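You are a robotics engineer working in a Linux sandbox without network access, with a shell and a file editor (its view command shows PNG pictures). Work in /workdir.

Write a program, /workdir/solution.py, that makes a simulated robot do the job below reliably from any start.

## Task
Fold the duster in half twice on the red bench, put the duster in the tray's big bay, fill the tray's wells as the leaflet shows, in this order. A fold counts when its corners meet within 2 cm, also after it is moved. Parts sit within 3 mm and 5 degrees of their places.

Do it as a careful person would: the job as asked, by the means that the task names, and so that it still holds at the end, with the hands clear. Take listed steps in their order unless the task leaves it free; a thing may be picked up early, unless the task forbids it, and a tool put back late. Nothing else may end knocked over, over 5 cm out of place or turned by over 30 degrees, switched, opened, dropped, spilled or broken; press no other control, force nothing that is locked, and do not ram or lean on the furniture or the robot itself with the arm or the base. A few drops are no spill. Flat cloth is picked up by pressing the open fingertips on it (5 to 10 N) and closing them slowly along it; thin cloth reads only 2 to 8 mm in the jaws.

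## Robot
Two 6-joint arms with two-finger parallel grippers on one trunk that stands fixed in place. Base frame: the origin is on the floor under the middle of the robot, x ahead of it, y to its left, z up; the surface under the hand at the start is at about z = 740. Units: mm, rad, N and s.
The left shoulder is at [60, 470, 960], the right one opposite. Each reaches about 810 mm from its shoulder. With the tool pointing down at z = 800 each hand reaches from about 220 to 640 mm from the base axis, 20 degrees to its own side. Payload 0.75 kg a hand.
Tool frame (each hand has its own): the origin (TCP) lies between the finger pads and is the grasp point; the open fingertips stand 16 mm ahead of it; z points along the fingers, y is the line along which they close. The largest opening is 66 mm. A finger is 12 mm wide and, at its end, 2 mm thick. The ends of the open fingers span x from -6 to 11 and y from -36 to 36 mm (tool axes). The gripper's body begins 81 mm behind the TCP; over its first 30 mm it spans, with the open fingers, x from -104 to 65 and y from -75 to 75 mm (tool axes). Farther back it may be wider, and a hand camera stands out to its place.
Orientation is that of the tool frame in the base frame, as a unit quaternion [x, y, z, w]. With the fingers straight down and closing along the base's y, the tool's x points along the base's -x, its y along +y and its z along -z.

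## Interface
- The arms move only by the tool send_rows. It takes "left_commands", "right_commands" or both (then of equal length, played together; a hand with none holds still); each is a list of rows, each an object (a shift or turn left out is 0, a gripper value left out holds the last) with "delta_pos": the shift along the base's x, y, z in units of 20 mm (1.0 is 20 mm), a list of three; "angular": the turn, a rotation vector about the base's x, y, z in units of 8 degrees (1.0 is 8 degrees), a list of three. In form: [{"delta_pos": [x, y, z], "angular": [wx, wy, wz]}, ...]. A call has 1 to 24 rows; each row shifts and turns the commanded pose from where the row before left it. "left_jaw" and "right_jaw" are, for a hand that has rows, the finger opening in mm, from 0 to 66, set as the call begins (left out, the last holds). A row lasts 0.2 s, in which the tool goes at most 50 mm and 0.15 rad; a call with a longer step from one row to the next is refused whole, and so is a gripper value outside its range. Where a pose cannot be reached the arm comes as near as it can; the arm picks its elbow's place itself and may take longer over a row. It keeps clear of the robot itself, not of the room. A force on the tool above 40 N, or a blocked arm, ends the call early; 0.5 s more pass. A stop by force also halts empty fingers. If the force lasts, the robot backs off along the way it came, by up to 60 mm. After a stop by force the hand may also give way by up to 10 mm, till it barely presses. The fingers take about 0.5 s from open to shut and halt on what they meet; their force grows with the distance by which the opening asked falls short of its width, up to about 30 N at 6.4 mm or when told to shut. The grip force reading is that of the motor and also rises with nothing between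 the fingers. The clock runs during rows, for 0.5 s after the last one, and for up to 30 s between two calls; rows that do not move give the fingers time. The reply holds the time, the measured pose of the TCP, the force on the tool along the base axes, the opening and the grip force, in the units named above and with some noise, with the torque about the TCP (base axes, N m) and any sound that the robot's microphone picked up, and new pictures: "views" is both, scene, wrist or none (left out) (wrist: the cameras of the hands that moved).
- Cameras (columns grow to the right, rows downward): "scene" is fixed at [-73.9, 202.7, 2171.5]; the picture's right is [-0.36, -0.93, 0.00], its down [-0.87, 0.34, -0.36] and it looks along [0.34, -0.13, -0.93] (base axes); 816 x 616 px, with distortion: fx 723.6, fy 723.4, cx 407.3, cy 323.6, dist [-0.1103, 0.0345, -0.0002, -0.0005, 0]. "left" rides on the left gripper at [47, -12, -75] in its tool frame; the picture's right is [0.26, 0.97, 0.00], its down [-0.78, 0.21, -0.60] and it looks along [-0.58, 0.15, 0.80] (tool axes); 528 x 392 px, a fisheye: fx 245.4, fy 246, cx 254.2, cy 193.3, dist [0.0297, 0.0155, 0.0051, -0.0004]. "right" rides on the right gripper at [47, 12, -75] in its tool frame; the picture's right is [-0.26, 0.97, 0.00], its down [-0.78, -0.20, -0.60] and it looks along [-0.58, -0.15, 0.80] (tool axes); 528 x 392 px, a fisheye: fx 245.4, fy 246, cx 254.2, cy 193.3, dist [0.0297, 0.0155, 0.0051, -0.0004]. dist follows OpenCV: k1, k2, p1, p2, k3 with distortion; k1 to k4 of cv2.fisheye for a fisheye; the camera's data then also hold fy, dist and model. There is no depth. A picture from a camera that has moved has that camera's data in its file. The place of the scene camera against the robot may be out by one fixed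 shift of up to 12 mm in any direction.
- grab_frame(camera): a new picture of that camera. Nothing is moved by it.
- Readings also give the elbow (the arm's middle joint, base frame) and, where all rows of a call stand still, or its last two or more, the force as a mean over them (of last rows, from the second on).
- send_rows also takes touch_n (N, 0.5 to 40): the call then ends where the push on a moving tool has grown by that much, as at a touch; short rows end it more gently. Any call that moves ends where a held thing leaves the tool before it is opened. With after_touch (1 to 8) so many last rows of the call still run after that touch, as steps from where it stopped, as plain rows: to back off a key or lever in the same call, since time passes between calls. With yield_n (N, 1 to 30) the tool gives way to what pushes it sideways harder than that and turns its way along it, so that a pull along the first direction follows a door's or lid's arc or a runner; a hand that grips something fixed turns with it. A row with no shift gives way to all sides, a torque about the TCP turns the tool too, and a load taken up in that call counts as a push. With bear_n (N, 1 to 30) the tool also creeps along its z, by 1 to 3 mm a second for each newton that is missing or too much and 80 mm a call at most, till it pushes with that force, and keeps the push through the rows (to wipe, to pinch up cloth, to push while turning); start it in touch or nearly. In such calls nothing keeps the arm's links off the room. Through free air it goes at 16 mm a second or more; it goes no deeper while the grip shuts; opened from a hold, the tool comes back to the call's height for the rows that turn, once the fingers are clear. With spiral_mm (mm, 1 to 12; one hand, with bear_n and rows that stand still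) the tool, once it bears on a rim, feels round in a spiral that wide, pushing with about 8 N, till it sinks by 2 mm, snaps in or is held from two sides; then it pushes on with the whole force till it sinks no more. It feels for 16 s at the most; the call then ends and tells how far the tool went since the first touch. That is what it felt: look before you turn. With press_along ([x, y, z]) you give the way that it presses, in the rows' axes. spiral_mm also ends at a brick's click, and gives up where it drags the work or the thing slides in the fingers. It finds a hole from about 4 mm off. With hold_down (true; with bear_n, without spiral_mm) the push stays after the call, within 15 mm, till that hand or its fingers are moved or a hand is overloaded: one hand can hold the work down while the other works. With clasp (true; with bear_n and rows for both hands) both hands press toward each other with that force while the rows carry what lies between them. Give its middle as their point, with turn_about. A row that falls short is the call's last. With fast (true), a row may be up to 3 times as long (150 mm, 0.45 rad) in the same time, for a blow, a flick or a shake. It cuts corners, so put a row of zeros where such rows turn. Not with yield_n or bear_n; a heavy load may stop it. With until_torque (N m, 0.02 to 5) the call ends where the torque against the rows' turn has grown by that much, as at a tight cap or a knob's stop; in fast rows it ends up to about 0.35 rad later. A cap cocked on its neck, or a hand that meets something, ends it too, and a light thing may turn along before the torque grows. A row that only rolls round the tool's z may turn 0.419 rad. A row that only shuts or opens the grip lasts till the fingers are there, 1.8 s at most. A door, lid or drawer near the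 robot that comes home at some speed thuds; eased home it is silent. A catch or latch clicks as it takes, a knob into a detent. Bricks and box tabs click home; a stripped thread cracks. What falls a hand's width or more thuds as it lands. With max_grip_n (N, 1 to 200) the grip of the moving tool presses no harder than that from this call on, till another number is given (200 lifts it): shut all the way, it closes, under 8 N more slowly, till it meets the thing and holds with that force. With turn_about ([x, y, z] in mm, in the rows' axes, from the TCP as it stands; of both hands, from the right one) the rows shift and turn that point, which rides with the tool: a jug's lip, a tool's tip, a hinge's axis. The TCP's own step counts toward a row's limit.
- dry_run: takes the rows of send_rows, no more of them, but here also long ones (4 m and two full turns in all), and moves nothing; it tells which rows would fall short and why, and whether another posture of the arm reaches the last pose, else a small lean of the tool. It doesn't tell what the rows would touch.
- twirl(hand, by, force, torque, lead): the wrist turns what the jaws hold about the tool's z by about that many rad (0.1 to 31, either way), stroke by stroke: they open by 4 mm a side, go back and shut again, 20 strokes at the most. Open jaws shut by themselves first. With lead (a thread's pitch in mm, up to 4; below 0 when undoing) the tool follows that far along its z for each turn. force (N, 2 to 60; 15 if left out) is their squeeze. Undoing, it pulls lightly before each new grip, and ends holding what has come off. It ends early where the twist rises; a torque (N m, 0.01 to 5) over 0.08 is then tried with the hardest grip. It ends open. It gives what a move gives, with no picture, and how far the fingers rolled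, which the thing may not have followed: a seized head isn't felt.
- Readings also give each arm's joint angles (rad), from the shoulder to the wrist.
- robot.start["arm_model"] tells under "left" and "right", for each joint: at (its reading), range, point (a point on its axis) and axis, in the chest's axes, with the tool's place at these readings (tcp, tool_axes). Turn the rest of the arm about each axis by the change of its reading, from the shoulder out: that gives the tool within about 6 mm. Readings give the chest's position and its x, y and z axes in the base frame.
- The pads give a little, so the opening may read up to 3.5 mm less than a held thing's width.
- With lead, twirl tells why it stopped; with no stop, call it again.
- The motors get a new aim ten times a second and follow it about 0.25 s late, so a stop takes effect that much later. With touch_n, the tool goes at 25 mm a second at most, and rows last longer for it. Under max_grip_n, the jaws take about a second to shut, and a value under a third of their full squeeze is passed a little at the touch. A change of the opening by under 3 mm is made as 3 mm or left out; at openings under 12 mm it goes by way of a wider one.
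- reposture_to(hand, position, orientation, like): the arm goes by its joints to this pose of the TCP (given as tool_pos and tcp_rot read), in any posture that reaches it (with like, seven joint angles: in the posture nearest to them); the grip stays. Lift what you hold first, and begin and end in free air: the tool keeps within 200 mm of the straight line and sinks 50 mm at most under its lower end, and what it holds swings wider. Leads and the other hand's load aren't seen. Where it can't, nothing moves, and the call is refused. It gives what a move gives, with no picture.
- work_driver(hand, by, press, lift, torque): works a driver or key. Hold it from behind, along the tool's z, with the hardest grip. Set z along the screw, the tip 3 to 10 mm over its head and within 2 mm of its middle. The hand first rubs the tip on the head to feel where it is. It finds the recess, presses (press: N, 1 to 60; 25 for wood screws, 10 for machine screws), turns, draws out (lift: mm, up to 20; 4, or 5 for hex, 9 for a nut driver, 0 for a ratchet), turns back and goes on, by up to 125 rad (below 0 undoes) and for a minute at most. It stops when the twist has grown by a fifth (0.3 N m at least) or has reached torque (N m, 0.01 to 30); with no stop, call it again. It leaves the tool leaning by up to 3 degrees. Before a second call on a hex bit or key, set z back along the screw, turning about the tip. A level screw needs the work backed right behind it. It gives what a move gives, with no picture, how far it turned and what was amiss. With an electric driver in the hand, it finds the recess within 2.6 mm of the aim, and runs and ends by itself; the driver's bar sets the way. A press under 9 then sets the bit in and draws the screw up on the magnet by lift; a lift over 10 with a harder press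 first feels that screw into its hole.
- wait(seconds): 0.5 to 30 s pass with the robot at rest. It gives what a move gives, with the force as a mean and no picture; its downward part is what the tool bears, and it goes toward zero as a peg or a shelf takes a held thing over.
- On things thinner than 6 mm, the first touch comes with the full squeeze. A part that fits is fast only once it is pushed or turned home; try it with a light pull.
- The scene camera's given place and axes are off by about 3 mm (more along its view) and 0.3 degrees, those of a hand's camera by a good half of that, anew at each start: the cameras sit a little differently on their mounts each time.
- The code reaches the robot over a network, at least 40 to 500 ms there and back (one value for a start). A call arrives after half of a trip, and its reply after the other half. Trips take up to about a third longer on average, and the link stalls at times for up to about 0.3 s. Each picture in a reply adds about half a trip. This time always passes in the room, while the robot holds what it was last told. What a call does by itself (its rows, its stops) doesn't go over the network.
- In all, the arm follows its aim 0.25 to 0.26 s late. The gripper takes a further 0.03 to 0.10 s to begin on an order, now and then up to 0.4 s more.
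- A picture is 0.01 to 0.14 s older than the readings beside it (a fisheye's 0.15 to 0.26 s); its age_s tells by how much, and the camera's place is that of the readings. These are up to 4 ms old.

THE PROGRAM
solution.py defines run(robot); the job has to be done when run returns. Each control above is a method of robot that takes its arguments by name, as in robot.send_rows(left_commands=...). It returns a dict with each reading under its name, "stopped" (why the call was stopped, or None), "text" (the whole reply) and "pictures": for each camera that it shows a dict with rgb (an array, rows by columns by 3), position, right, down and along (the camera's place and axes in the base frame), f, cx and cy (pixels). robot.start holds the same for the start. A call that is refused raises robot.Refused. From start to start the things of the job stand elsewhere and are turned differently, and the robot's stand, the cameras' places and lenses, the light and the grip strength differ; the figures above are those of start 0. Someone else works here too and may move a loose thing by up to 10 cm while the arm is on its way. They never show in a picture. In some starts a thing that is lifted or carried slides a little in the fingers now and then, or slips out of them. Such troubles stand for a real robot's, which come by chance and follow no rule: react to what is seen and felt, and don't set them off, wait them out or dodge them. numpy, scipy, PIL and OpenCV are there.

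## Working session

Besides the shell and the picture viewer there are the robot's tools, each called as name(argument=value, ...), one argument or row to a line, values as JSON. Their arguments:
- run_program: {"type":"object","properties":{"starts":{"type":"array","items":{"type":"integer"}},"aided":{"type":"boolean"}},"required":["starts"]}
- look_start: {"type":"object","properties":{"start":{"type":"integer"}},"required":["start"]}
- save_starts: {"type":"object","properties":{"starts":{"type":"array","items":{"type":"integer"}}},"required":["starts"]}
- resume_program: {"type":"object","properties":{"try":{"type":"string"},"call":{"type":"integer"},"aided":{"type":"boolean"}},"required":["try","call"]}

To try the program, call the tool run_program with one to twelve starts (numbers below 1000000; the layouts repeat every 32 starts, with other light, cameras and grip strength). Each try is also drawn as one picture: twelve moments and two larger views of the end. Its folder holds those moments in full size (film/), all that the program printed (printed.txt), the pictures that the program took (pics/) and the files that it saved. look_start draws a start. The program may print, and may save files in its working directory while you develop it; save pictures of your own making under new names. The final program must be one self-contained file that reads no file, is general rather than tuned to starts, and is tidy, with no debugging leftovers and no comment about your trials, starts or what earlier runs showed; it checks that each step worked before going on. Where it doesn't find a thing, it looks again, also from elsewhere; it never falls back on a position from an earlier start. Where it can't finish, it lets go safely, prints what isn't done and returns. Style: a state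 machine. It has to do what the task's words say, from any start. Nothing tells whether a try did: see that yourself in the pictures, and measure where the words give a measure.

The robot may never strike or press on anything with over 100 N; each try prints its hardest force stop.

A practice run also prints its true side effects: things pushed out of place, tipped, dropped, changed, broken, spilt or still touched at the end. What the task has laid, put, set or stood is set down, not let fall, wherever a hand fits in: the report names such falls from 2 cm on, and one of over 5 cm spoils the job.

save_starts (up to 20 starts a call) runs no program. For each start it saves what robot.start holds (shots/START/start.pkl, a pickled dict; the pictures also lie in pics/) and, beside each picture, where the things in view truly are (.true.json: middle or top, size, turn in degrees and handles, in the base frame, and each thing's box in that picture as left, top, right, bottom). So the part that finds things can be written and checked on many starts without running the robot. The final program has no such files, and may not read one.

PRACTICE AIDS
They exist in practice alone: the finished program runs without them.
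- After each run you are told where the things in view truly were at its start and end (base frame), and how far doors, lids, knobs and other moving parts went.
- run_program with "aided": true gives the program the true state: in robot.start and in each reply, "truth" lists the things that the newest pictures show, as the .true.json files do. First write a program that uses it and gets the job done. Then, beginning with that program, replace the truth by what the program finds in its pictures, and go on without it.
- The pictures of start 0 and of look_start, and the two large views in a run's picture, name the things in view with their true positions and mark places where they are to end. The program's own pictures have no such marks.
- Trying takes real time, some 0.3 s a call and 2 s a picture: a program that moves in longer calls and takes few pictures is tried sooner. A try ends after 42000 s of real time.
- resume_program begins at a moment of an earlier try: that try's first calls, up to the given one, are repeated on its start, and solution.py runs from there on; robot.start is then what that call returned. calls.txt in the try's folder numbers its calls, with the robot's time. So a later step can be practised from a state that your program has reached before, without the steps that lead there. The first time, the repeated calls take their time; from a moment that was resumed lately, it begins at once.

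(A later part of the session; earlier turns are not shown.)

```bash
cd /workdir/dev; cat src/20_arm.py; cat src/40_cloth.py
```

```text
# ---------------------------------------------------------------- arms

UPPER_ARM = np.array([60.0, 0.0, 300.0])
FOREARM = 300.0
HAND_LENGTH = 199.7
JOINT_FRICTION = np.array([2.2, 14.0, 6.5, 1.0, 3.0, 3.0]) * 1e-3   # as lag behind the aim
JOINT_SOFTNESS = np.array([0, 3.27, 0.87, 3.33, 5.73, 0]) * 1e-6      # per N mm
HAND_WEIGHT, ELBOW_WEIGHT = 15.0, 3.67


class Arm:
    """Kinematics of one arm, its readings, and the error between read and true poses.

    The error holds six joint offsets, a shift and turn of the shoulder, and a shift and
    turn of the camera on its mount (mm and degrees).
    """

    def __init__(self, name, start):
        model = start["arm_model"][name]
        self.name = name
        self.side = 1 if name == "left" else -1
        self.shoulder = np.round(start["chest position"]) + model["point"][1]
        self.signs = np.array([-self.side, 1, 1, -self.side, 1, -self.side])
        self.low, self.high = np.delete(model["range"], 2, axis=0).T
        self.error = np.zeros(18)
        self.lag = np.zeros(6)
        self.held = None
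        self.gain = camera_gain(start["pictures"][name])
        self.read(start)
        self.resync()
        view = View(start["pictures"][name])
        p, axes = self.read_pose
        self.mount = (view.position - p) @ axes, axes.T @ view.axes

    def read(self, reply):
        self.read_pose = (np.array(reply[self.name + "_tool_pos"], float),
                          Rotation.from_quat(reply[self.name + "_tcp_rot"]).as_matrix())
        self.joints = np.delete(reply[self.name + "_joint angles"], 2) * self.signs
        self.gap = reply[self.name + "_finger_gap"]
        self.force = np.array(reply.get(self.name + "_mean force", reply[self.name + "_ft_force"]))
        self.p, self.axes = self.true_pose(*self.read_pose, self.joints)

    def resync(self):
        """Take the pose that the arm has come to rest in as the one it aims at."""
        self.p, self.axes = self.true_pose(*self.read_pose, self.joints)
        self.aim = self.p, self.axes
        self.aim_joints = self.solve(*self.read_pose)
        self.command = self.offset(*self.read_pose, self.aim_joints,
                                   self.sag(self.aim_joints) + self.lag)

    def chain(self, q):
        """Elbow, wrist, TCP and the axes of the forearm's end and of the tool."""
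        axes = rot_z(q[0]) @ rot_y(q[1])
        elbow = self.shoulder + axes @ UPPER_ARM
        fore = axes @ rot_y(q[2]) @ rot_z(q[3])
        wrist = elbow + fore[:, 2] * FOREARM
        tool = fore @ rot_y(q[4]) @ rot_z(q[5])
        return elbow, wrist, wrist + tool[:, 2] * HAND_LENGTH, fore, tool

    def solve(self, p, axes):
        """Joint angles for a read pose; the elbow is straight where it is too far."""
        wrist = p - axes[:, 2] * HAND_LENGTH - self.shoulder
        upper, crook = norm(UPPER_ARM), np.arctan2(UPPER_ARM[0], UPPER_ARM[2])
        cosine = (wrist @ wrist - upper ** 2 - FOREARM ** 2) / (2 * upper * FOREARM)
        bend = np.arccos(np.clip(cosine, -1, 1))
        lift = (np.arctan2(norm(wrist[:2]), wrist[2])
                - np.arctan2(FOREARM * np.sin(bend), upper + FOREARM * np.cos(bend)))
        rest = (rot_z(heading(wrist)) @ rot_y(lift + bend)).T @ axes
        return np.array([heading(wrist), lift - crook, bend + crook, heading(rest[:, 2]),
                         np.arccos(np.clip(rest[2, 2], -1, 1)), np.arctan2(rest[2, 1], -rest[2, 0])])

    def slack(self, p, axes):
        """The least angle by which a true pose keeps the joints off their ends, and the
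        elbow and the wrist from standing straight."""
        q = self.as_read(p, axes)[2]
        return min(*(q - self.low - 0.05), *(self.high - q - 0.05), (q[2] - 0.42) / 2,
                   q[4] - 0.2, 1.45 - abs(q[3]))

    def stretch(self, p, axes):
        return norm(p - axes[:, 2] * HAND_LENGTH - self.shoulder)

    def reaches(self, p, axes):
        return self.slack(p, axes) > 0.02

    def offset(self, p, axes, q, change):
        before, after = self.chain(q), self.chain(q + change)
        return p + after[2] - before[2], after[4] @ before[4].T @ axes

    def give(self, q, lever):
        """How far the joints yield to one newton that pushes the hand up, lever mm from the wrist."""
        elbow, wrist, _, fore, tool = self.chain(q)
        out, hand = along(q[0]), tool[:, 2] * lever
        moment = np.cross(hand, -UP) @ fore
        return -JOINT_SOFTNESS * [0, out @ (wrist + hand - self.shoulder), out @ (wrist + hand - elbow),
                                  moment[2], moment[1], 0]

    def sag(self, q):
        """How far the joints' aims must lead for the arm to hang at q."""
        lead = self.give(q, 100) * HAND_WEIGHT
        lead[1] -= JOINT_SOFTNESS[1] * ELBOW_WEIGHT * along(q[0]) @ (self.chain(q)[0] - self.shoulder)
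        return lead

    def true_pose(self, p, axes, q, error=None):
        error = self.error if error is None else error
        p, axes = self.offset(p, axes, q, error[:6] * DEG)
        base = turn(error[9:12] * DEG)
        return self.shoulder + error[6:9] + base @ (p - self.shoulder), base @ axes

    def as_read(self, p, axes):
        """The readings (place, axes, joints) at which the tool truly has this pose."""
        read_p, read_axes = p, axes
        for _ in range(3):
            got_p, got_axes = self.true_pose(read_p, read_axes, self.solve(read_p, read_axes))
            read_p, read_axes = read_p + p - got_p, read_axes @ got_axes.T @ axes
        read_axes = turn(turn_of(read_axes))
        return read_p, read_axes, self.solve(read_p, read_axes)

    def locate(self, view, error=None):
        """The view of this hand's camera from where it truly was."""
        error = self.error if error is None else error
        p, axes = self.true_pose(*view.reading, error)
        view = view.placed(p + axes @ (self.mount[0] + error[12:15]),
                           axes @ turn(error[15:] * DEG) @ self.mount[1])
        view.tool = p, axes
        return view

    def view(self, picture):
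        view = View(picture, self.gain)
        axes = view.axes @ self.mount[1].T
        view.reading = view.position - axes @ self.mount[0], axes, self.joints
        view.clear = finger_free(view.placed(*self.mount), self.gap)
        return self.locate(view)

    def bearing(self, p):
        return heading(p - self.shoulder)

    def eased(self, p, yaw, tilt=(0.0, 0.0, 0.0), most=60 * DEG, tip=0.0):
        """The pose with the point tip mm ahead of the TCP at p, leaning outward as little as
        it must beyond the given tilt; None where it is out of reach."""
        for lean in np.arange(0, most + 1e-6, 2.5 * DEG):
            axes = attitude(yaw, tilt + leaning(self.bearing(p), lean))
            if self.reaches(p - axes[:, 2] * tip, axes):
                return p - axes[:, 2] * tip, axes
        return None

    def gazing(self, p, target, below=22 * DEG):
        """A pose at p whose camera has the target this far off the fingers' direction."""
        sight = np.asarray(target, float) - p
        slope = np.arctan2(norm(sight[:2]) + 47, 75 - sight[2])
        poses = (self.eased(np.array(p, float), heading(sight),
                            leaning(heading(sight), (slope - below) * share))
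                 for share in (1, 0.8, 0.6, 0.4, 0))
        return next(filter(None, poses), None)

    @property
    def rest(self):
        return np.array([270.0, self.side * 490.0, 1010.0]), attitude(0)

    def spell(self, p, axes):
        """A pose as seven numbers that can be blended without passing the wrist's end."""
        bearing = self.bearing(p)
        return np.r_[p, bearing + wrap(yaw_of(axes) - bearing), tilt_of(axes)]

    def way(self, start, end, count):
        """Poses from start to end: straight, or by the joints where that would flip the wrist."""
        marks = np.linspace(self.spell(*start), self.spell(*end), count + 1)[1:]
        poses = [(mark[:3], attitude(mark[3], mark[4:])) for mark in marks]
        least = min(self.slack(*start), self.slack(*end), 0) - 0.06
        if all(self.slack(*pose) > least for pose in poses[::2]):
            return poses
        dbg("by joints", self.name, start[0], end[0])
        joints = np.linspace(self.as_read(*start)[2], self.as_read(*end)[2], count + 1)[1:]
        return [self.true_pose(*self.chain(q)[2::2], q) for q in joints]

    def row_to(self, p, axes):
        """The row that brings the tool to a true pose, allowing for sag and friction."""
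        read_p, read_axes, q = self.as_read(p, axes)
        self.lag = np.clip(self.lag + 12 * (q - self.aim_joints), -JOINT_FRICTION, JOINT_FRICTION)
        command = self.offset(read_p, read_axes, q, self.sag(q) + self.lag)
        row = np.r_[command[0] - self.command[0], turn_of(command[1] @ self.command[1].T)]
        self.aim, self.aim_joints, self.command = (p, axes), q, command
        return row


class Rig:
    """Moves the arms between true poses and takes pictures."""

    def __init__(self, robot):
        self.robot = robot
        self.left, self.right = (Arm(name, robot.start) for name in HANDS)
        self.arms = self.left, self.right
        self.scene_error = np.zeros(6)
        self.scene_gain = camera_gain(robot.start["pictures"]["scene"])
        self.halt = None

    def other(self, arm):
        return self.left if arm is self.right else self.right

    def take(self, reply):
        for arm in self.arms:
            arm.read(reply)
        short = [key for key in reply if "out of reach" in key]
        self.halt = reply["stopped"] or (short[0] if short else None)

    def send(self, rows, jaws=None, **options):
        """Play rows (arm -> array) in as many calls as it takes; False if they were cut short."""
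        for arm, gap in (jaws or {}).items():
            options[arm.name + "_jaw"] = float(np.clip(gap, 0, OPEN))
        count = len(next(iter(rows.values())))
        for part in np.array_split(np.arange(count), -(-count // 24)):
            for arm, table in rows.items():
                options[arm.name + "_commands"] = [
                    {"delta_pos": (row[:3] / 20).tolist(), "angular": (row[3:] / (8 * DEG)).tolist()}
                    for row in np.asarray(table, float)[part]]
            self.take(self.robot.send_rows(**options))
            if self.halt:
                for arm in rows:
                    arm.resync()
                return False
        return True

    def move(self, routes, speed=180.0, jaws=None, free=True, rest=1, **options):
        """Lead arms through their waypoints (arm -> list of true poses), keeping in step.

        After a free move the arm is taken to be where it was aimed, so that the next move
        makes up for what it missed. Without free, a miss stays on as a push.
        """
        rows = {arm: [] for arm in routes}
        for leg in zip(*routes.values()):
            spans = [arm.spell(*pose) - arm.spell(*arm.aim) for arm, pose in zip(routes, leg)]
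            count = int(np.ceil(max(max(norm(s[:3]) / (0.2 * speed), norm(s[3:]) / 0.125, 0.5)
                                    for s in spans)))
            for poses in zip(*[arm.way(arm.aim, pose, count) for arm, pose in zip(routes, leg)]):
                row = {arm: arm.row_to(*pose) for arm, pose in zip(routes, poses)}
                pieces = 1 + int(max(max(norm(r[:3]) / 49, norm(r[3:]) / 0.148) for r in row.values()))
                for arm in routes:
                    rows[arm] += [row[arm] / pieces] * pieces
        done = self.send({arm: table + [np.zeros(6)] * rest for arm, table in rows.items()},
                         jaws, **options)
        if free:
            for arm in routes:
                arm.resync()
        return done

    def settle(self, poses, within=1.5, tries=3):
        """Correct arms in free air (arm -> true pose) till they are there."""
        for _ in range(tries):
            off = {arm: [pose] for arm, pose in poses.items()
                   if norm(arm.p - pose[0]) > within
                   or norm(turn_of(pose[1] @ arm.axes.T)) > within * 0.7 * DEG}
            if not off:
                return
            self.move(off)

    def grip(self, jaws, rows=3, **options):
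        return self.send({arm: np.zeros((rows, 6)) for arm in jaws}, jaws, **options)

    def look(self, arm):
        return arm.view(self.robot.grab_frame(camera=arm.name)["pictures"][arm.name])

    def scene_view(self, picture):
        view = View(picture, self.scene_gain).nudged(self.scene_error)
        view.clear = arm_free(view, {arm: arm.joints for arm in self.arms})
        return view

    def overview(self):
        return self.scene_view(self.robot.grab_frame(camera="scene")["pictures"]["scene"])
# ---------------------------------------------------------------- seeing the duster

DUSTER = 314.0
CLOTH_Z = BENCH_Z + 2
CLOTH_GRID = Grid((170, 860), (-560, 400), 1.5)


def largest_patch(mask):
    count, labels, stats, _ = cv2.connectedComponentsWithStats(mask.astype(np.uint8))
    return labels == 1 + np.argmax(stats[1:, cv2.CC_STAT_AREA]) if count > 1 else mask > 0


def cloth_pixels(view, site):
    """Where a picture shows the duster, and where the bare bench.

    Its sheen is as pale as the tray's wood, so pale pixels count only off the tray.
    """
    rgb = cv2.GaussianBlur(balanced(view), (0, 0), 0.8)
    red, yellow = hues(rgb)
    tint = (red > 0.02) & (red < 0.32) & (rgb[..., 0] > 32)
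    sure = cv2.morphologyEx(np.uint8(tint & (yellow > 0.58)), cv2.MORPH_OPEN, disc(1))
    pale = np.uint8(tint & (yellow > 0.26) & (rgb[..., 0] > 90))
    blot_out(pale, view, to_world(site.tray, box_corners(
        *((-side / 2 - 4, side / 2 + 4) for side in TRAY_SIZE), (BENCH_Z, TRAY_RIM_Z + 3))))
    cloth = (cv2.dilate(sure, disc(1)) > 0) & (yellow > 0.45) | (cv2.erode(pale, disc(1)) > 0)
    return np.uint8(cloth), np.uint8(is_bench(rgb) & ~cloth)


@dataclass
class Corner:
    point: np.ndarray
    angle: float
    sides: np.ndarray       # the two directions in which the outline leaves it
    index: int

    @property
    def inward(self):
        return unit(self.sides.sum(0))


class Outline:
    """The duster's outline on the bench, carved out of several views."""

    def __init__(self, views, site, z=CLOTH_Z):
        points = CLOTH_GRID.points(z)
        seen, cloth, bench = np.zeros((3,) + points.shape[:2])
        for view in views:
            layers = np.dstack([view.clear, *cloth_pixels(view, site)]) * view.clear[..., None]
            layers = view.sample(layers.astype(np.float32), points) > 0.5
            seen, cloth, bench = seen + layers[..., 0], cloth + layers[..., 1], bench + layers[..., 2]
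        self.bare = (bench > 0).astype(np.uint8)
        mask = ((2 * cloth >= np.maximum(seen, 1)) & (bench == 0)
                & (outside_by(to_local(site.tray, points), *WELL_BAY) > 0)).astype(np.uint8)
        self.mask = ndimage.binary_fill_holes(
            largest_patch(cv2.morphologyEx(mask, cv2.MORPH_CLOSE, disc(2)))).astype(np.uint8)
        self.area = self.mask.sum() * CLOTH_GRID.step ** 2
        if self.area < 1000:
            raise Trouble("the duster is not in view")
        cells = cv2.findContours(self.mask, cv2.RETR_EXTERNAL, cv2.CHAIN_APPROX_NONE)[0][0][:, 0]
        loop = ndimage.gaussian_filter1d(CLOTH_GRID.place(cells), 1.0, axis=0, mode="wrap")
        run = np.r_[0, np.cumsum(norm(np.diff(loop, axis=0)))]
        marks = np.arange(run[-1])
        self.points = np.c_[np.interp(marks, run, loop[:, 0]), np.interp(marks, run, loop[:, 1]),
                            np.full(len(marks), z)]
        self.middle = points[self.mask > 0].mean(0)

    def covers(self, points):
        return sample(self.mask, CLOTH_GRID.cell(np.atleast_2d(points)), cv2.INTER_NEAREST) > 0

    def stretch(self, start, end):
        return self.points[np.arange(start, end) % len(self.points)]

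    def corners(self, widest=135 * DEG):
        """The convex corners, with their sides fitted as straight lines."""
        ahead, behind = (unit(np.roll(self.points, k, 0) - self.points) for k in (-18, 18))
        angles = np.arccos(np.clip((ahead * behind).sum(1), -1, 1))
        angles[~self.covers(self.points + unit(ahead + behind) * 6)] = np.pi
        found = []
        for i in np.flatnonzero((angles == ndimage.minimum_filter1d(angles, 31, mode="wrap"))
                                & (angles < widest)):
            runs = self.stretch(i + 5, i + 32), self.stretch(i - 31, i - 4)[::-1]
            sides = unit([run[14:].mean(0) - run[:13].mean(0) for run in runs])
            angle = np.arccos(np.clip(sides[0] @ sides[1], -1, 1))
            found.append(Corner(self.points[i] - unit(sides.sum(0)) * 2.5, angle, sides, i))
        return found

    def is_free(self, corner):
        """Whether the bare bench shows round a corner, so that no shadow of the robot cuts it."""
        around = corner.point + 10 * np.array([-corner.inward, *-corner.sides])
        return self.shows_bench(around).sum() >= 2

    def corner_near(self, point, inward, within):
        """The free corner that faces this way and lies nearest to a point, or None."""
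        corners = [corner for corner in self.corners() if self.is_free(corner)
                   and corner.inward @ inward > 0.6 and norm((corner.point - point)[:2]) < within]
        return min(corners, key=lambda corner: norm(corner.point - point), default=None)

    def crossing(self, point, inward, within):
        """Where a line through a point enters the outline from the bare bench, or None."""
        line = point + np.arange(-within, within, 0.5)[:, None] * inward
        inside = sample(self.mask.astype(np.float32), CLOTH_GRID.cell(line)) > 0.5
        entries = line[1:][inside[1:] & ~inside[:-1]]
        return next((entry for entry in entries if self.shows_bench(entry - inward * 6)[0]), None)

    def shows_bench(self, points):
        return sample(self.bare, CLOTH_GRID.cell(np.atleast_2d(points)), cv2.INTER_NEAREST) > 0

    def box(self):
        """The short and the long side of the smallest rectangle round it."""
        return sorted(cv2.minAreaRect(np.float32(self.points[:, :2]))[1])

    def meeting(self, point, ways):
        """Where the two sides that leave a point these ways would meet if their corner were
        not turned over."""
        normals, levels = [], []
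        for way in ways:
            marks = point + np.arange(25, 80, 3)[:, None] * unit(way)
            run = self.points[norm(self.points - marks[:, None]).argmin(1), :2]
            dx, dy, x, y = cv2.fitLine(np.float32(run), cv2.DIST_HUBER, 0, 0.01, 0.01)[:, 0]
            normals.append((dy, -dx))
            levels.append(dy * x - dx * y)
        return at_height(np.linalg.lstsq(normals, levels, rcond=None)[0], point[2])

    def frame(self):
        """The meetings of its four sides: near left, near right, far right and far left."""
        box = np.c_[cv2.boxPoints(cv2.minAreaRect(np.float32(self.points[:, :2]))), [self.middle[2]] * 4]
        box = box[np.argsort([heading(corner - box.mean(0)) for corner in box])]
        box = np.roll(box, -np.argmin(unit(np.roll(box, -1, 0) - box)[:, 1]), 0)
        return np.array([self.meeting(box[i], box[[i - 1, i - 3]] - box[i]) for i in range(4)])


def is_spread(outline):
    """Whether it lies open, with a side toward the robot."""
    frame = outline.frame()
    sides = np.roll(frame, -1, 0) - frame
    short = 45 if outline.area > 0.88 * DUSTER ** 2 else 20
    return (outline.area > 0.62 * DUSTER ** 2 and -short < norm(sides[0]) - DUSTER < 10
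            and abs(unit(sides[0])[0]) < 0.4 and abs(unit(sides[[1, 3]]) @ unit(sides[0])).max() < 0.25)


def is_folded(outline, times):
    """Whether its outline is that of a duster folded in half so many times."""
    excess = outline.box() - DUSTER / np.array([2, times])
    return outline.area > 0.88 * DUSTER ** 2 / 2 ** times and -12 < excess.min() and excess.max() < 28


def see_duster(rig, site, target=None, z=CLOTH_Z):
    """Look at the duster with both hands, then from above with the arms out of the way."""
    target = np.array([site.front + 190, site.lane, z]) if target is None else target
    travel(rig, {arm: arm.gazing((min(target[0], 430), site.lane + arm.side * 210, 1080), target,
                                 below=14 * DEG) for arm in rig.arms},
           jaws=dict.fromkeys(rig.arms, OPEN))
    views = [rig.look(arm) for arm in rig.arms]
    travel(rig, {arm: arm.rest for arm in rig.arms})
    outline = Outline(views + [rig.overview()], site, z)
    dbg("see", outline.area / DUSTER ** 2, np.array(outline.box()), [(*k.point[:2].astype(int).tolist(), round(k.angle / DEG)) for k in outline.corners()])
    dbg("   frame", outline.frame()[:, :2].round().tolist())
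    keep("outline", outline)
    return outline


class CloseLook:
    """A corner of the laid out duster, whose sides leave it about these ways, as the hand over it
    sees it: its tip, and how much of a square corner is missing there."""

    def __init__(self, view, site, guess, ways):
        self.view, self.site, self.ways, self.inward = view, site, ways, unit(ways.sum(0))
        self.outline = Outline([view], site)
        points = self.outline.points[norm(self.outline.points - guess) < 65]
        if len(points) < 20:
            raise Trouble("the duster's corner is not where it should be")
        depth = points @ self.inward - (points @ self.inward).min()
        self.point = points[depth < 2].mean(0) - self.inward * 2
        self.blunt = np.ptp(points[depth < 7] @ np.cross(self.inward, UP)) / 2 - 7
        dbg("   near corner", self.point, self.point - guess, self.blunt)

    def top(self):
        return TopPly(self.view, self.site, self.point, self.ways)

    def overshoot(self, lower):
        """How far the top ply reaches beyond a corner that was seen before it was laid over that."""
        return (lower.point - self.point) @ self.ways[0] - self.top.inset[0] + 8

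    def side(self):
        """The way that its first side runs, if enough of that shows."""
        marks = [self.outline.crossing(self.point + self.ways[0] * far, self.ways[1], 25) for far in range(15, 140, 10)]
        marks = np.array([mark for mark in marks if mark is not None])
        return unit(marks[-3:].mean(0) - marks[:3].mean(0)) if len(marks) > 6 else self.ways[0]


def see_near_corners(rig, site, outline):
    frame = outline.frame()
    guesses = {rig.left: (frame[0], unit(frame[[3, 1]] - frame[0])),
               rig.right: (frame[1], unit(frame[[2, 0]] - frame[1]))}
    poses = {arm: arm.eased(point + ways.sum(0) * 18 + UP * 75, heading(ways.sum(0)), tip=TIP)
             for arm, (point, ways) in guesses.items()}
    if not all(poses.values()) or min(room(pose, OPEN, site.blocks()) for pose in poses.values()) < 5:
        raise Trouble("the hands can't get over the duster's corners")
    travel(rig, poses, jaws=dict.fromkeys(poses, OPEN))
    return {arm: CloseLook(rig.look(arm), site, *guess) for arm, guess in guesses.items()}


def are_sharp(corners, within=9.0):
    return max(corner.blunt for corner in corners.values()) < within


def is_flat_hem(corners, short):
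    """Whether two corners are sharp and the hem between them is at most this much too short."""
    left, right = (corner.point for corner in corners.values())
    return are_sharp(corners) and -short < norm(left - right) - DUSTER < 14


def edge_axes(corners):
    """The middle of the edge between two corners (left, right), and the directions along it to the
    left and across it."""
    left, right = (corner.point for corner in corners.values())
    return (left + right) / 2, unit(left - right), np.cross(unit(left - right), UP)


def edge_strength(image):
    """The response to long, sharp steps of brightness; soft shading gives none."""
    y, x = np.mgrid[-14:15, -14:15]
    responses = []
    for angle in np.arange(0, 180, 15) * DEG:
        u, v = x * np.cos(angle) + y * np.sin(angle), y * np.cos(angle) - x * np.sin(angle)
        narrow, wide = (u * np.exp(-(u / width) ** 2 / 2 - (v / 5.5) ** 2 / 2) for width in (1.6, 4))
        responses.append(abs(cv2.filter2D(image, -1, narrow / (u * narrow).sum() - wide / (u * wide).sum())))
    return np.max(responses, 0)


class TopPly:
    """The top of the folded duster, as a close look at one of its corners shows it."""

    STEP = 0.5

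    def __init__(self, view, site, point, ways):
        marks = np.arange(-20, 180, self.STEP)
        points = point + marks[:, None, None] * ways[0] + marks[:, None] * ways[1]
        self.cloth = largest_patch(view.sample(cloth_pixels(view, site)[0] & view.clear, points))
        self.shade = view.sample(np.log(balanced(view)[..., :2].mean(-1) + 5), points, cv2.INTER_CUBIC)

    def inset(self):
        """How far its tip seems to lie inside the outermost plies, along each of the two ways."""
        cloth, edges, radius = self.cloth, edge_strength(self.shade), 16
        near, beyond = np.s_[:110, :110], np.s_[110:220, 110:220]
        if not (cloth[near].any() and cloth[beyond].any()):
            return np.full(2, np.inf)
        calm = np.uint8(cloth & (edges < 3.6 * min(np.median(edges[beyond][cloth[beyond]]), 0.0045)))
        top = ndimage.binary_fill_holes(largest_patch(cv2.morphologyEx(calm[:220, :220], cv2.MORPH_OPEN, disc(2))))
        cells = np.argwhere(largest_patch(cv2.erode(np.uint8(top), disc(radius)))) - radius
        return min(cells - np.argwhere(cloth[near]).min(0), key=norm, default=np.full(2, np.inf)) * self.STEP

    def miss(self):
        """How far its tip seems to lie from the outermost one."""
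        return norm(self.inset) - 6

    def ruffle(self):
        """The strength of the boldest edge that runs across its middle, as where a ply is turned back."""
        edges = edge_strength(cv2.resize(self.shade, None, fx=0.5, fy=0.5, interpolation=cv2.INTER_AREA))
        return edges[cv2.erode(np.uint8(self.cloth[::2, ::2]), disc(30)) > 0].max(initial=0)


def open_corner_miss(rig, site, outline, bluntest):
    """How far apart the twice folded duster's four corners seem to lie, by a close look from outside,
    which lets a raised tip count too; infinite if the corner is blunt or the top is ruffled."""
    arm, frame = rig.left, outline.frame()
    ways = unit(frame[[3, 1]] - frame[0])
    pose = arm.eased(frame[0] + ways.sum(0) * 6 + UP * 34, heading(ways.sum(0)), tip=TIP)
    if abs(heading(ways[0])) > 33 * DEG or not pose or room(pose, OPEN, site.blocks()) < 5:
        return np.inf
    travel(rig, {arm: pose}, jaws={arm: OPEN})
    view = rig.look(arm)
    keep("peek", frame, TC(), "X", 0)
    travel(rig, {arm: arm.rest})
    top, blunt = TopPly(view, site, frame[0], ways), CloseLook(view, site, frame[0], ways).blunt
    dbg("   miss", top.miss(), top.ruffle() * 1000, blunt)
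    return top.miss() if blunt < bluntest and top.ruffle() < 0.02 else np.inf
```

```bash
cd /workdir/dev; cat src/27_room.py; cat t30.py; cat build.sh; cat ed.py; ls /workdir/runs; du -sh /workdir/runs/* | sort -h | tail -8
```

```text
# ---------------------------------------------------------------- room for the hands

@dataclass
class Block:
    """An upright obstacle: its place (x, y, yaw), its diameter or two sides, its top, and the
    middles and sizes of hollows in it."""
    place: tuple
    size: tuple
    top: float
    hollows: tuple = ()

    def distance(self, points):
        points = to_local(self.place, points)
        return np.max([outside_by(points, 0, 0, *self.size), points[..., 2] - self.top,
                       *(-outside_by(points, *hollow) for hollow in self.hollows)], axis=0)


SHOULDER_BEAM = Block((60, 0, 0), (244, 1200), 865)
TRAVEL_Z = BENCH_Z + 160


def lattice(*spans, step):
    return box_corners(*(np.linspace(a, b, 2 + int((b - a) / step)) for a, b in spans))


# The hand behind the fingers in tool axes: rail, camera, two steps of a bracket, and wrist.
HAND_BOXES = np.array([((-35, 35), (-76, 76), (-110, -68)), ((35, 66), (-30, 30), (-110, -70)),
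                       ((-104, -35), (-28, 28), (-111, -83)), ((-133, -35), (-28, 28), (-145, -111)),
                       ((-38, 38), (-38, 38), (-235, -110))])
FOREARM_RADIUS = 45.0
HAND_BODY = np.concatenate([lattice(*box, step=28) for box in HAND_BOXES])
FINGER_BODY = np.concatenate([(piece[:, None] + piece[None])[np.triu_indices(len(piece))] / 2
                              for piece in FINGER])


def hand_points(pose, gap):
    finger = FINGER_BODY + [0, gap / 2, 0]
    return pose[0] + np.r_[HAND_BODY, finger, finger * [1, -1, 1]] @ pose[1].T


def room(pose, gap, blocks):
    """How far the hand keeps from the blocks, and its body from the bench."""
    points = hand_points(pose, gap)
    return min(points[:len(HAND_BODY), 2].min() - BENCH_Z - 5,
               SHOULDER_BEAM.distance(points).min() - 12,
               *(block.distance(points).min() for block in blocks))


def apart(poses, gap):
    """The distance between the two hands and forearms in these poses (arm -> pose)."""
    def forearm(arm):
        return arm.chain(arm.solve(*poses[arm]))[:2]

    distances = []
    for arm, other in itertools.permutations(poses):
        points = hand_points(poses[other], gap)
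        own = (points - poses[arm][0]) @ poses[arm][1]
        beyond = np.maximum(HAND_BOXES[..., 0] - own[:, None], own[:, None] - HAND_BOXES[..., 1])
        distances += [(norm(np.maximum(beyond, 0)) + np.minimum(beyond.max(-1), 0)).min(),
                      segment_distance(points, *forearm(arm)).min() - FOREARM_RADIUS,
                      segment_distance(np.linspace(*forearm(other), 12), *forearm(arm)).min()
                      - 2 * FOREARM_RADIUS]
    return min(distances)


def pitched(p, yaw, pitch, tip=0.0):
    """The pose with level jaws, leaning along yaw, whose point tip mm ahead of the TCP is at p."""
    axes = attitude(yaw, leaning(yaw, pitch))
    return np.asarray(p, float) - axes[:, 2] * tip, axes


def shifted(pose, by):
    return pose[0] + by, pose[1]


def both_shifted(poses, by):
    return {arm: shifted(pose, by) for arm, pose in poses.items()}


def best_pose(arm, p, cost, gap, blocks, tip=0.0, margin=8.0, yaws=np.arange(-180, 180, 7.5) * DEG,
              also=lambda pose: True):
    """The pose with level jaws at p of the least cost(yaw, pitch) that has reach and room."""
    choices = itertools.product(yaws, np.arange(-50, 51, 5) * DEG)
    for price, yaw, pitch in sorted((cost(*choice), *choice) for choice in choices):
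        if price == np.inf:
            break
        pose = pitched(p, yaw, pitch, tip)
        if (arm.stretch(*pose) < 595 and room(pose, gap, blocks) > margin and arm.reaches(*pose)
                and also(pose)):
            return pose
    return None


def pair_poses(tips, yaws, before, blocks):
    """Poses of both hands with their fingertips at tips: as near to upright, to their yaws and
    to the poses before as reach and room allow."""
    arms = list(tips)
    yaws = {arm: arm.bearing(tips[arm]) + np.clip(wrap(yaws[arm] - arm.bearing(tips[arm])), -2.6, 2.6)
            for arm in arms}
    weights = np.tile([1.3, 1.3, 1.2], 2)
    last = np.concatenate([tilt_of(before[arm][1]) for arm in arms])
    away = np.concatenate([leaning(heading(along(arm.bearing(tips[arm])) + unit(tips[other] - tips[arm])), 0.7)
                           for arm, other in itertools.permutations(arms)])

    def poses(values):
        axes = {arm: attitude(yaws[arm] + swing, (x, y, 0))
                for arm, (x, y, swing) in zip(arms, values.reshape(2, 3))}
        return {arm: (tips[arm] - axes[arm][:, 2] * TIP, axes[arm]) for arm in arms}

    def shortfalls(values):
        pair = poses(values)
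        return np.maximum([26 - apart(pair, 22)] + [
            short for arm, pose in pair.items() for short in (
                11 - room(pose, 22, blocks), 12 - 150 * arm.slack(*pose), arm.stretch(*pose) - 588)], 0)

    for first in (last, away):
        values = least_squares(lambda v: np.r_[weights * v, 0.5 * (v - last), 0.4 * shortfalls(v)],
                               first + 0.01, diff_step=1e-4, xtol=3e-3, ftol=1e-3, max_nfev=30).x
        if shortfalls(values).max() < 7:
            return poses(values)
    raise Trouble("the hands have no room to hold the duster there")


def aloft(arm, pose, z=TRAVEL_Z):
    """The pose raised to at least this height, drawn in toward the shoulder if it has to be."""
    p = at_height(pose[0], max(pose[0][2], z))
    for back in range(0, 90, 10):
        if arm.slack(p - along(arm.bearing(p)) * back, pose[1]) > -0.02:
            return p - along(arm.bearing(p)) * back, pose[1]
    return p, pose[1]


def travel(rig, poses, jaws=None, speed=220.0, **options):
    """Take hands to their poses (arm -> pose) over the top of what stands on the bench."""
    return rig.move({arm: [aloft(arm, arm.aim), aloft(arm, pose), pose]
                     for arm, pose in poses.items()}, speed, jaws, rest=2, **options)
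from lib import *
import sol
from sol import *
from fake import fake
o=Off('063',236);rig,site=o.rig,o.site;fake(rig)
for span in(96,101,107):
  for tx,ty in((312,71),(324,66),(324,130),(370,66)):
    s=''
    for a in(-4,0,3,7):
        o.at(678);hold=Hold(rig,site,span);ahead=along(a*DEG);way=np.cross(UP,ahead);tail=np.array([tx,ty,742.])
        spot=tail+ahead*(END_MARGIN-END_SAG+span/2)+way*12
        try:
            P=hold.at(*spot[:2],11,heading(way));s+=' | ap%2.0f r%2.0f t%2.0f'%(apart(P,22),room(P[rig.left],22,site.blocks()),norm(tilt_of(P[rig.left][1]))/DEG)
        except Trouble: s+=' | none'
    print(span,tx,ty,s)
#!/bin/bash
# build.sh [experiment.py]  -> dev build ; build.sh final -> clean build
cd /workdir/dev
python3 - "$@" <<'P'
import sys,glob,re
src='\n\n'.join(open(f).read().rstrip('\n')+'\n' for f in sorted(glob.glob('src/*.py')))
open('sol.py','w').write(src+'\ndef dbg(*a):\n    if VERBOSE: print(*a)\nVERBOSE=False\ndef keep(*a): pass\n')
if sys.argv[1:]==['final']:
    src=''.join(l for l in src.splitlines(True) if not re.match(r'\s*(dbg|keep)\(',l))
    open('../solution.py','w').write(src)
elif sys.argv[1:]:
    open('../solution.py','w').write(src+open('devtail.py').read()+''.join(open(f).read() for f in sys.argv[1:])+'\nrun=_wrap(run)\n')
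P
def _p(f): return f if '.' in f else f'/workdir/dev/src/{f}.py'
def sub(f,*pairs):
    f=_p(f);s=open(f).read()
    for a,b in zip(pairs[::2],pairs[1::2]):
        assert a in s,(f,a);s=s.replace(a,b)
    open(f,'w').write(s)
def cut(f,a,b,new):
    f=_p(f);s=open(f).read();i=s.index(a);j=s.index(b,i) if b else len(s)
    open(f,'w').write(s[:i]+new+s[j:])
004_start2
005_start2
006_start15
006_start2
006_start31
007_start15
008_start1
008_start12
008_start24
008_start26
009_start1
009_start10
009_start24
009_start28
010_start1
010_start10
010_start24
010_start26
011_start1
012_start1
013_start21
013_start31
013_start5
014_start1
014_start10
014_start21
014_start24
014_start26
014_start5
015_start1
016_start1
017_start1
018_start1
018_start10
018_start21
018_start24
018_start26
018_start5
019_start26
020_start26
021_start26
022_start26
023_start26
024_start26
025_start26
026_start26
027_start26
028_start26
029_start26
030_start26
031_start26
032_start26
033_start1
034_start26
035_start26
036_start1
037_start1
038_start24
039_start24
040_start0
040_start22
040_start3
040_start4
040_start6
040_start7
040_start8
040_start9
041_start24
042_start24
043_start24
044_start6
045_start6
046_start24
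047_start6
048_start33
048_start34
048_start35
048_start41
048_start43
048_start46
048_start49
048_start50
048_start53
048_start54
049_start6
050_start36
050_start37
050_start38
050_start39
050_start40
050_start41
050_start42
050_start50
050_start53
050_start54
051_start0
051_start1
051_start10
051_start12
051_start15
051_start2
051_start22
051_start24
051_start3
051_start6
051_start7
051_start8
052_start0
052_start1
052_start10
052_start2
052_start22
052_start24
052_start3
052_start4
052_start8
052_start9
053_start0
053_start1
053_start10
053_start12
053_start15
053_start2
053_start22
053_start24
053_start3
053_start4
053_start8
053_start9
054_start69
054_start70
054_start71
054_start75
054_start77
054_start78
054_start80
054_start81
054_start82
054_start83
054_start84
054_start87
055_start100
055_start101
055_start102
055_start103
055_start104
055_start105
055_start106
055_start107
055_start108
055_start109
055_start110
055_start111
056_start112
056_start113
056_start114
056_start115
056_start116
056_start117
056_start118
056_start119
056_start120
056_start121
056_start122
056_start123
057_start124
057_start125
057_start126
057_start127
057_start128
057_start129
057_start130
057_start131
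057_start132
057_start133
057_start137
057_start155
058_start166
058_start167
058_start168
058_start169
058_start170
058_start171
058_start172
058_start173
058_start174
058_start175
058_start176
058_start177
059_start178
059_start179
059_start180
059_start181
059_start182
059_start183
059_start184
059_start185
059_start186
059_start187
059_start188
059_start189
060_start190
060_start191
060_start192
060_start193
060_start194
060_start195
060_start196
060_start197
060_start198
060_start199
060_start200
060_start201
061_start202
061_start203
061_start204
061_start205
061_start206
061_start207
061_start208
061_start209
061_start210
061_start211
061_start212
061_start213
062_start214
062_start215
062_start216
062_start217
062_start218
062_start219
062_start220
062_start221
062_start222
062_start223
062_start224
062_start225
063_start226
063_start227
063_start228
063_start229
063_start230
063_start231
063_start232
063_start233
063_start234
063_start235
063_start236
063_start237
91M	/workdir/runs/063_start232
92M	/workdir/runs/060_start201
92M	/workdir/runs/063_start229
93M	/workdir/runs/060_start195
93M	/workdir/runs/060_start200
94M	/workdir/runs/060_start194
94M	/workdir/runs/062_start221
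94M	/workdir/runs/062_start224
```

```bash
cd /workdir/runs; for d in 061_*; do echo $d $(tail -1 $d/calls.txt | cut -c1-60) "|" $(wc -l < $d/printed.txt); done; cat 061_*/printed.txt | sed 's/[0-9.-]\+/N/g' | sort | uniq -c | sort -rn | head -30; cat ../dev/lib.py | head -80
```

```text
061_start202 1252 2578.4 s send_rows | 9
061_start203 2642 5859.9 s send_rows | 19
061_start204 612 1011.0 s send_rows | 1
061_start205 1093 2315.5 s send_rows | 4
061_start206 2046 4961.7 s send_rows | 7
061_start207 987 1837.1 s send_rows | 5
061_start208 3438 7808.3 s grab_frame | 34
061_start209 4491 9643.6 s send_rows | 35
061_start210 928 1574.7 s send_rows | 4
061_start211 3113 6955.0 s send_rows | 25
061_start212 3760 9618.2 s send_rows | 31
061_start213 735 1218.0 s send_rows | 2
     51 fold_once: the duster's trailing hem did not lie flat
     28 shake_out: the right hand does not hold the duster
     14 shake_out: the duster trails no corner
     11 shake_out: the left hand can't get hold of the duster's corner
     11 The kit is packedN
     10 spread: the left hand does not hold the duster
     10 shake_out: the right hand can't get hold of the duster's corner
      8 spread: the right hand does not hold the duster
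      6 spread: the duster's edge is not where it should be
      6 fold_again: the left hand does not hold both plies fast
      6 fold_again: the duster's edge is not where it should be
      4 shake_out: the left hand does not hold the duster
      4 fold_again: the hands can't get at the duster's edges
      2 shake_out: the duster is not where it was
      2 seat: the beeswax tin has swung too far in the jaws
      1 fold_once: the left hand does not hold the duster
      1 fold_once: the duster's edge is not where it should be
      1 Not done: the duster is not folded and in the big bay; the beeswax tin is not in its well; the soap bottle is not in its well; the oil bottle is not in its well; the cork rubber is not in its well; the cream filler stick is not in its well; the red filler stick is not in its well; the black filler stick is not in its well
import pickle,json,numpy as np,cv2
def load(s):
    d=pickle.load(open(f'/workdir/shots/{s}/start.pkl','rb'))
    T={}
    for c in ['left','right','scene']:
        for t in json.load(open(f'/workdir/shots/{s}/pics/000_{c}.true.json'))['things']: T[t['name']]=t
    return d,T
def loadpic(path):
    p=json.load(open(path[:-4]+'.json')); p['rgb']=cv2.imread(path)[:,:,::-1].copy(); return p
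class Cam:
    def __init__(s,p):
        s.p=np.array(p['position'],float); R=np.array([p['right'],p['down'],p['along']],float).T
        u,_,v=np.linalg.svd(R); s.R=u@v
        s.f=np.array([p['f'],p.get('fy',p['f'])]); s.c=np.array([p['cx'],p['cy']]); s.d=np.array(p['dist'],float); s.fish=p['model']=='fisheye'; s.rgb=p['rgb']
        s.K=np.array([[s.f[0],0,s.c[0]],[0,s.f[1],s.c[1]],[0,0,1]])
    def proj(s,P):
        P=np.asarray(P,float); q=(P-s.p)@s.R
        if s.fish:
            r=np.hypot(q[...,0],q[...,1])+1e-9; t=np.arctan2(r,q[...,2]); t2=t*t
            td=t*(1+t2*(s.d[0]+t2*(s.d[1]+t2*(s.d[2]+t2*s.d[3]))))
            return q[...,:2]*(td/r)[...,None]*s.f+s.c
        x=q[...,0]/q[...,2]; y=q[...,1]/q[...,2]; r2=x*x+y*y; k1,k2,p1,p2,k3=s.d
        g=1+r2*(k1+r2*(k2+r2*k3))
        return np.stack([x*g+2*p1*x*y+p2*(r2+2*x*x),y*g+p1*(r2+2*y*y)+2*p2*x*y],-1)*s.f+s.c
    def rays(s,uv):
        uv=np.asarray(uv,float); sh=uv.shape[:-1]; a=uv.reshape(-1,1,2)
        n=(cv2.fisheye.undistortPoints(a,s.K,s.d) if s.fish else cv2.undistortPoints(a,s.K,s.d)).reshape(-1,2)
        r=np.c_[n,np.ones(len(n))]; r/=np.linalg.norm(r,axis=1)[:,None]
        return (r@s.R.T).reshape(sh+(3,))
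    def hit(s,uv,z):
        r=s.rays(uv); return s.p+r*((z-s.p[2])/r[...,2])[...,None]
    def plane(s,o,u,v,w,h,interp=cv2.INTER_CUBIC):
        P=np.asarray(o,float)+np.arange(w)[None,:,None]*np.asarray(u,float)+np.arange(h)[:,None,None]*np.asarray(v,float)
        m=s.proj(P).astype(np.float32)
        return cv2.remap(s.rgb,m[...,0],m[...,1],interp)
    def top(s,x0,x1,y0,y1,z,res=1.):
        return s.plane([x1,y1,z],[0,-res,0],[-res,0,0],int((y1-y0)/res),int((x1-x0)/res))
def save(n,rgb): cv2.imwrite('/workdir/tmp/'+n,np.ascontiguousarray(rgb[:,:,::-1]) if rgb.ndim==3 else rgb)
def grid(ims,n):
    ims=list(ims)
    while len(ims)%n: ims.append(np.zeros_like(ims[0]))
    return np.vstack([np.hstack(ims[i:i+n]) for i in range(0,len(ims),n)])
def label(im,t):
    im=np.ascontiguousarray(im); cv2.putText(im,str(t),(3,14),0,.5,(0,255,255),1); return im
import glob
np.set_printoptions(suppress=True,linewidth=180,precision=2)
def rundir(n,s=None):
    return sorted(glob.glob(f'/workdir/runs/{int(n):03d}_start{s if s is not None else "*"}')+glob.glob(f'/workdir/runs/{int(n):03d}_start{s}_*'))[0]
class Log:
    def __init__(s,n,st=None):
        s.dir=rundir(n,st);s.ch={};s.L,s.S=pickle.load(open(s.dir+'/log.pkl','rb'))
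    def reply(s,i):
        r=dict(s.L[i][2]);r['pictures']={k:{**p,'rgb':cv2.imdecode(s.raw(p['rgb']),1)} for k,p in r['pictures'].items()};return r
    def raw(s,k):
        if not isinstance(k,int): return k
        if k//40 not in s.ch: s.ch[k//40]=pickle.load(open(s.dir+'/pics%d.pkl'%(k//40),'rb'))
        return s.ch[k//40][k%40]
    def pic(s,i,cam=None):
        P=s.reply(i)['pictures'];return P[cam] if cam else next(iter(P.values()))
    def idx(s,cam,a=0,b=10**9): return [i for i,l in enumerate(s.L) if cam in l[2]['pictures'] and a<=i<=b]
def fitto(im,w,h): return cv2.resize(im,(w,h),interpolation=cv2.INTER_AREA if w<im.shape[1] else cv2.INTER_CUBIC)
class Off:
    "offline rig with the calibration of a run"
    def __init__(s,n,st,cal=None):
        import sol,types
        s.l=l=Log(n,st);c=[x for x in (Log(cal,st) if cal else l).S if x[2]=='calib'][-1][3:]
        s.rig=g=sol.Rig(types.SimpleNamespace(start=l.reply(0)))
        g.scene_error=np.array(c[2])
        for a,e in zip(g.arms,c[3:]): a.error=np.array(e)
        s.site=sol.Site(np.array(c[0]),np.array(c[1]))
    def at(s,i):
        while 'left_tool_pos' not in s.l.L[i][2]: i-=1
        for a in s.rig.arms: a.read(s.l.L[i][2]);a.resync()
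    def view(s,i):
        s.at(i);c,p=next(iter(s.l.reply(i)['pictures'].items()))
        return s.rig.scene_view(p) if c=='scene' else getattr(s.rig,c).view(p)
```

```bash
cd /workdir/runs; grep -n -B14 "edge is not where" 063_start229/printed.txt | cut -c1-260 | head -50;  grep -n -B8 "edge is not where" 063_start233/printed.txt | cut -c1-260 | head -50; ls 063_start229
```

```text
calls.txt
film
film.png
log.pkl
log.txt
pics0.pkl
pics1.pkl
pics2.pkl
pics3.pkl
pics4.pkl
pics5.pkl
pics6.pkl
printed.txt
solution.py
```

```bash
cd /workdir/runs; grep -n -B12 "edge is not where" 063_start229/log.txt | cut -c1-240 | head -30;  grep -n -B7 "edge is not where" 063_start233/log.txt | cut -c1-240 | head -40; cat ../dev/exp39.py
```

```text
322-[545]    press [('r', 15, np.float64(0.0), np.float64(741.7))]
323-[550]    press [('l', 8, np.float64(0.1), np.float64(742.8))]
324-[551]    press [('l', 11, np.float64(0.0), np.float64(742.9))]
325-[560] see 0.95 [314.2 317.8] [(297, -87, 99), (606, -117, 83), (646, 179, 85), (354, 225, 69)]
326-[560]    frame [[349.0, 220.0], [298.0, -90.0], [605.0, -119.0], [641.0, 192.0]]
327-[560]    TRUTH  [[289, -86, 745], [344, 217, 745], [634, 181, 746], [595, -122, 747]] 0.93 [] 
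328-[562]    near corner [351.1 215.7 742. ] [ 2.3 -4.7  0. ] 1.76
329-[563]    near corner [295.8 -85.2 742. ] [-2.4  4.5  0. ] 1.40
330-[563] REC {"tag": "I1", "C": [[289.0, -86.0, 745.0], [344.0, 217.0, 745.0], [634.0, 181.0, 746.0], [595.0, -122.0, 747.0]], "b": [1.8, 1.4]}
331-[563] STATE fold_once None call 563 t 1208
332-[563] REC {"tag": "before", "C": [[289.0, -86.0, 745.0], [344.0, 217.0, 745.0], [634.0, 181.0, 746.0], [595.0, -122.0, 747.0]], "margin": 36.0}
333-[566]    edge left [-2.5  0.5  0. ]
334:[566] PRINT fold_once: the duster's edge is not where it should be
233-[402]    TRUTH  [[345, -93, 747], [655, -86, 753], [671, 169, 742], [396, 218, 741]] 0.83 [] 
234-[402] STATE ready_hem None call 402 t 707
235-[404]    near corner [394.8 216.6 742. ] [1.4 1.8 0. ] 0.89
236-[405]    near corner [344.1 -92.9 742. ] [1.3 4.9 0. ] 2.65
237-[405] STATE fold_once None call 405 t 711
238-[405] REC {"tag": "before", "C": [[345.0, -93.0, 747.0], [655.0, -86.0, 753.0], [671.0, 169.0, 742.0], [396.0, 218.0, 741.0]], "margin": 36.0}
239-[408]    edge left [-3.5  0.6  0. ]
240:[408] PRINT fold_once: the duster's edge is not where it should be
--
244-[419]    TRUTH  [[345, -93, 747], [655, -86, 753], [671, 169, 742], [396, 218, 741]] 0.83 [] 
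245-[419] STATE ready_hem None call 419 t 738
246-[421]    near corner [395.1 216.7 742. ] [1.2 1.6 0. ] 1.30
247-[422]    near corner [344. -93. 742.] [1.8 3.5 0. ] 0.99
248-[422] STATE fold_once None call 422 t 742
249-[422] REC {"tag": "before", "C": [[345.0, -93.0, 747.0], [655.0, -86.0, 753.0], [671.0, 169.0, 742.0], [396.0, 218.0, 741.0]], "margin": 36.0}
250-[425]    edge left [-4.4  0.7  0. ]
251:[425] PRINT fold_once: the duster's edge is not where it should be

def crimp(rig,site,edges,depth,gap=34):
    poses={}
    for arm,edge in edges.items():
        ridge = heading(edge.inward) + np.pi / 2
        ch = pinch_poses(arm, site, edge.point + edge.inward * depth, ridge, gap+10,lambda yaw, pitch: 12 * abs(wrap(yaw - ridge, np.pi)) - np.cos(yaw) + abs(pitch))
        if ch: poses[arm]=shifted(ch[0][1],UP)
    if not poses: return
    travel(rig, both_shifted(poses, UP * 30), jaws=dict.fromkeys(poses, gap))
    press(rig, poses)
    rig.grip(dict.fromkeys(poses, 0), rows=8, max_grip_n=40)
    g=[a.gap for a in poses]
    rig.grip(dict.fromkeys(poses, gap+6), rows=5)
    rig.move({arm: [shifted(p, UP * 40)] for arm,p in poses.items()}, speed=80)
    rig.look(next(iter(poses)))
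    return g
def multi(rig,site,o,tag,all=True):
    arm,F=rig.left,o.frame();W=unit(F[[3,1]]-F[0])
    pose=arm.eased(F[0] + W.sum(0) * 6 + UP * 34, heading(W.sum(0)), tip=TIP)
    if not pose: return []
    ms=[]
    for a,sh in list(enumerate(([0,0],[-45,0],[-35,-35],[0,-50])))[::1 if all else 2]:
        p=shifted(pose,np.array(sh)@W)
        if arm.reaches(*p) and room(p,OPEN,site.blocks())>5:
            (rig.move({arm:[p]},rest=2,jaws={arm:OPEN}) if norm(arm.p-p[0])<120 else travel(rig,{arm:p},jaws={arm:OPEN}))
            v=rig.look(arm);keep('peek',F,TC(),tag,a);ms.append(round(float(min(TopPly(v,site,F[0],W).miss(),99))))
    return ms
class Job3(Job):
    STATES={k:(100,v[1]) for k,v in Job.STATES.items()}
    def smooth(s):
        rec('F2',p=1)
        return Job.smooth(s)
    def slack(s): return 0
    def ready_hem(s):
        rig,site=s.rig,s.site
        s.setbacks, s.balks = s.setbacks + 1, s.balks + 1
        s.corners = see_near_corners(rig, site, s.outline)
        for k in range(2):
            if not are_sharp(s.corners, 3.5):
                rec("E0",b=np.array([c.blunt for c in s.corners.values()]));rec('roll',v=k)
                E={arm: corner for arm, corner in s.corners.items() if corner.blunt >= 3.5}
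                if k: crimp(rig,site,E,14)
                else: flatten(rig, site, E)
                s.corners = see_near_corners(rig, site, s.outline)
                rec("E1",b=np.array([c.blunt for c in s.corners.values()]))
        return "fold_once" if is_flat_hem(s.corners, 12) else Job.ready_hem(s)
    def check_packet(s):
        rig,site=s.rig,s.site
        s.outline=o=see_duster(rig,site)
        if not is_folded(o,2): return s.duster_step()
        F=o.frame();W=unit(F[[3,1]]-F[0])
        rec('X',ms=multi(rig,site,o,'X'),F=F,box=np.array(o.box()))
        for k in RNG.permutation(2):
            e={rig.left:Edge(F[0],unit(W.sum(0))) if k else Edge(F[0]+W[0]*22,W[1])}
            g=crimp(rig,site,e,28 if k else 22)
            rec('Y',k=int(k),g=g)
            flatten(rig,site,e)
            rec('Z',ms=multi(rig,site,o,'Z',False))
        travel(rig,{rig.left:rig.left.rest})
        return 'done' if s.rig.robot.tt>1200 else 'shake_out'
    def shake_out(s): return 'done' if s.rig.robot.tt>1350 else Job.shake_out(s)
    def spread(s): return 'done' if s.rig.robot.tt>1480 else Job.spread(s)
    def read_duster(s): return 'done' if s.rig.robot.tt>1520 else Job.read_duster(s)
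def run(robot):
    global RNG
    RNG=np.random.default_rng(int(abs(robot.start['left_tool_pos'][0])*1000+robot.start['right_tool_pos'][2]*10))
    Job3(robot).work()
```

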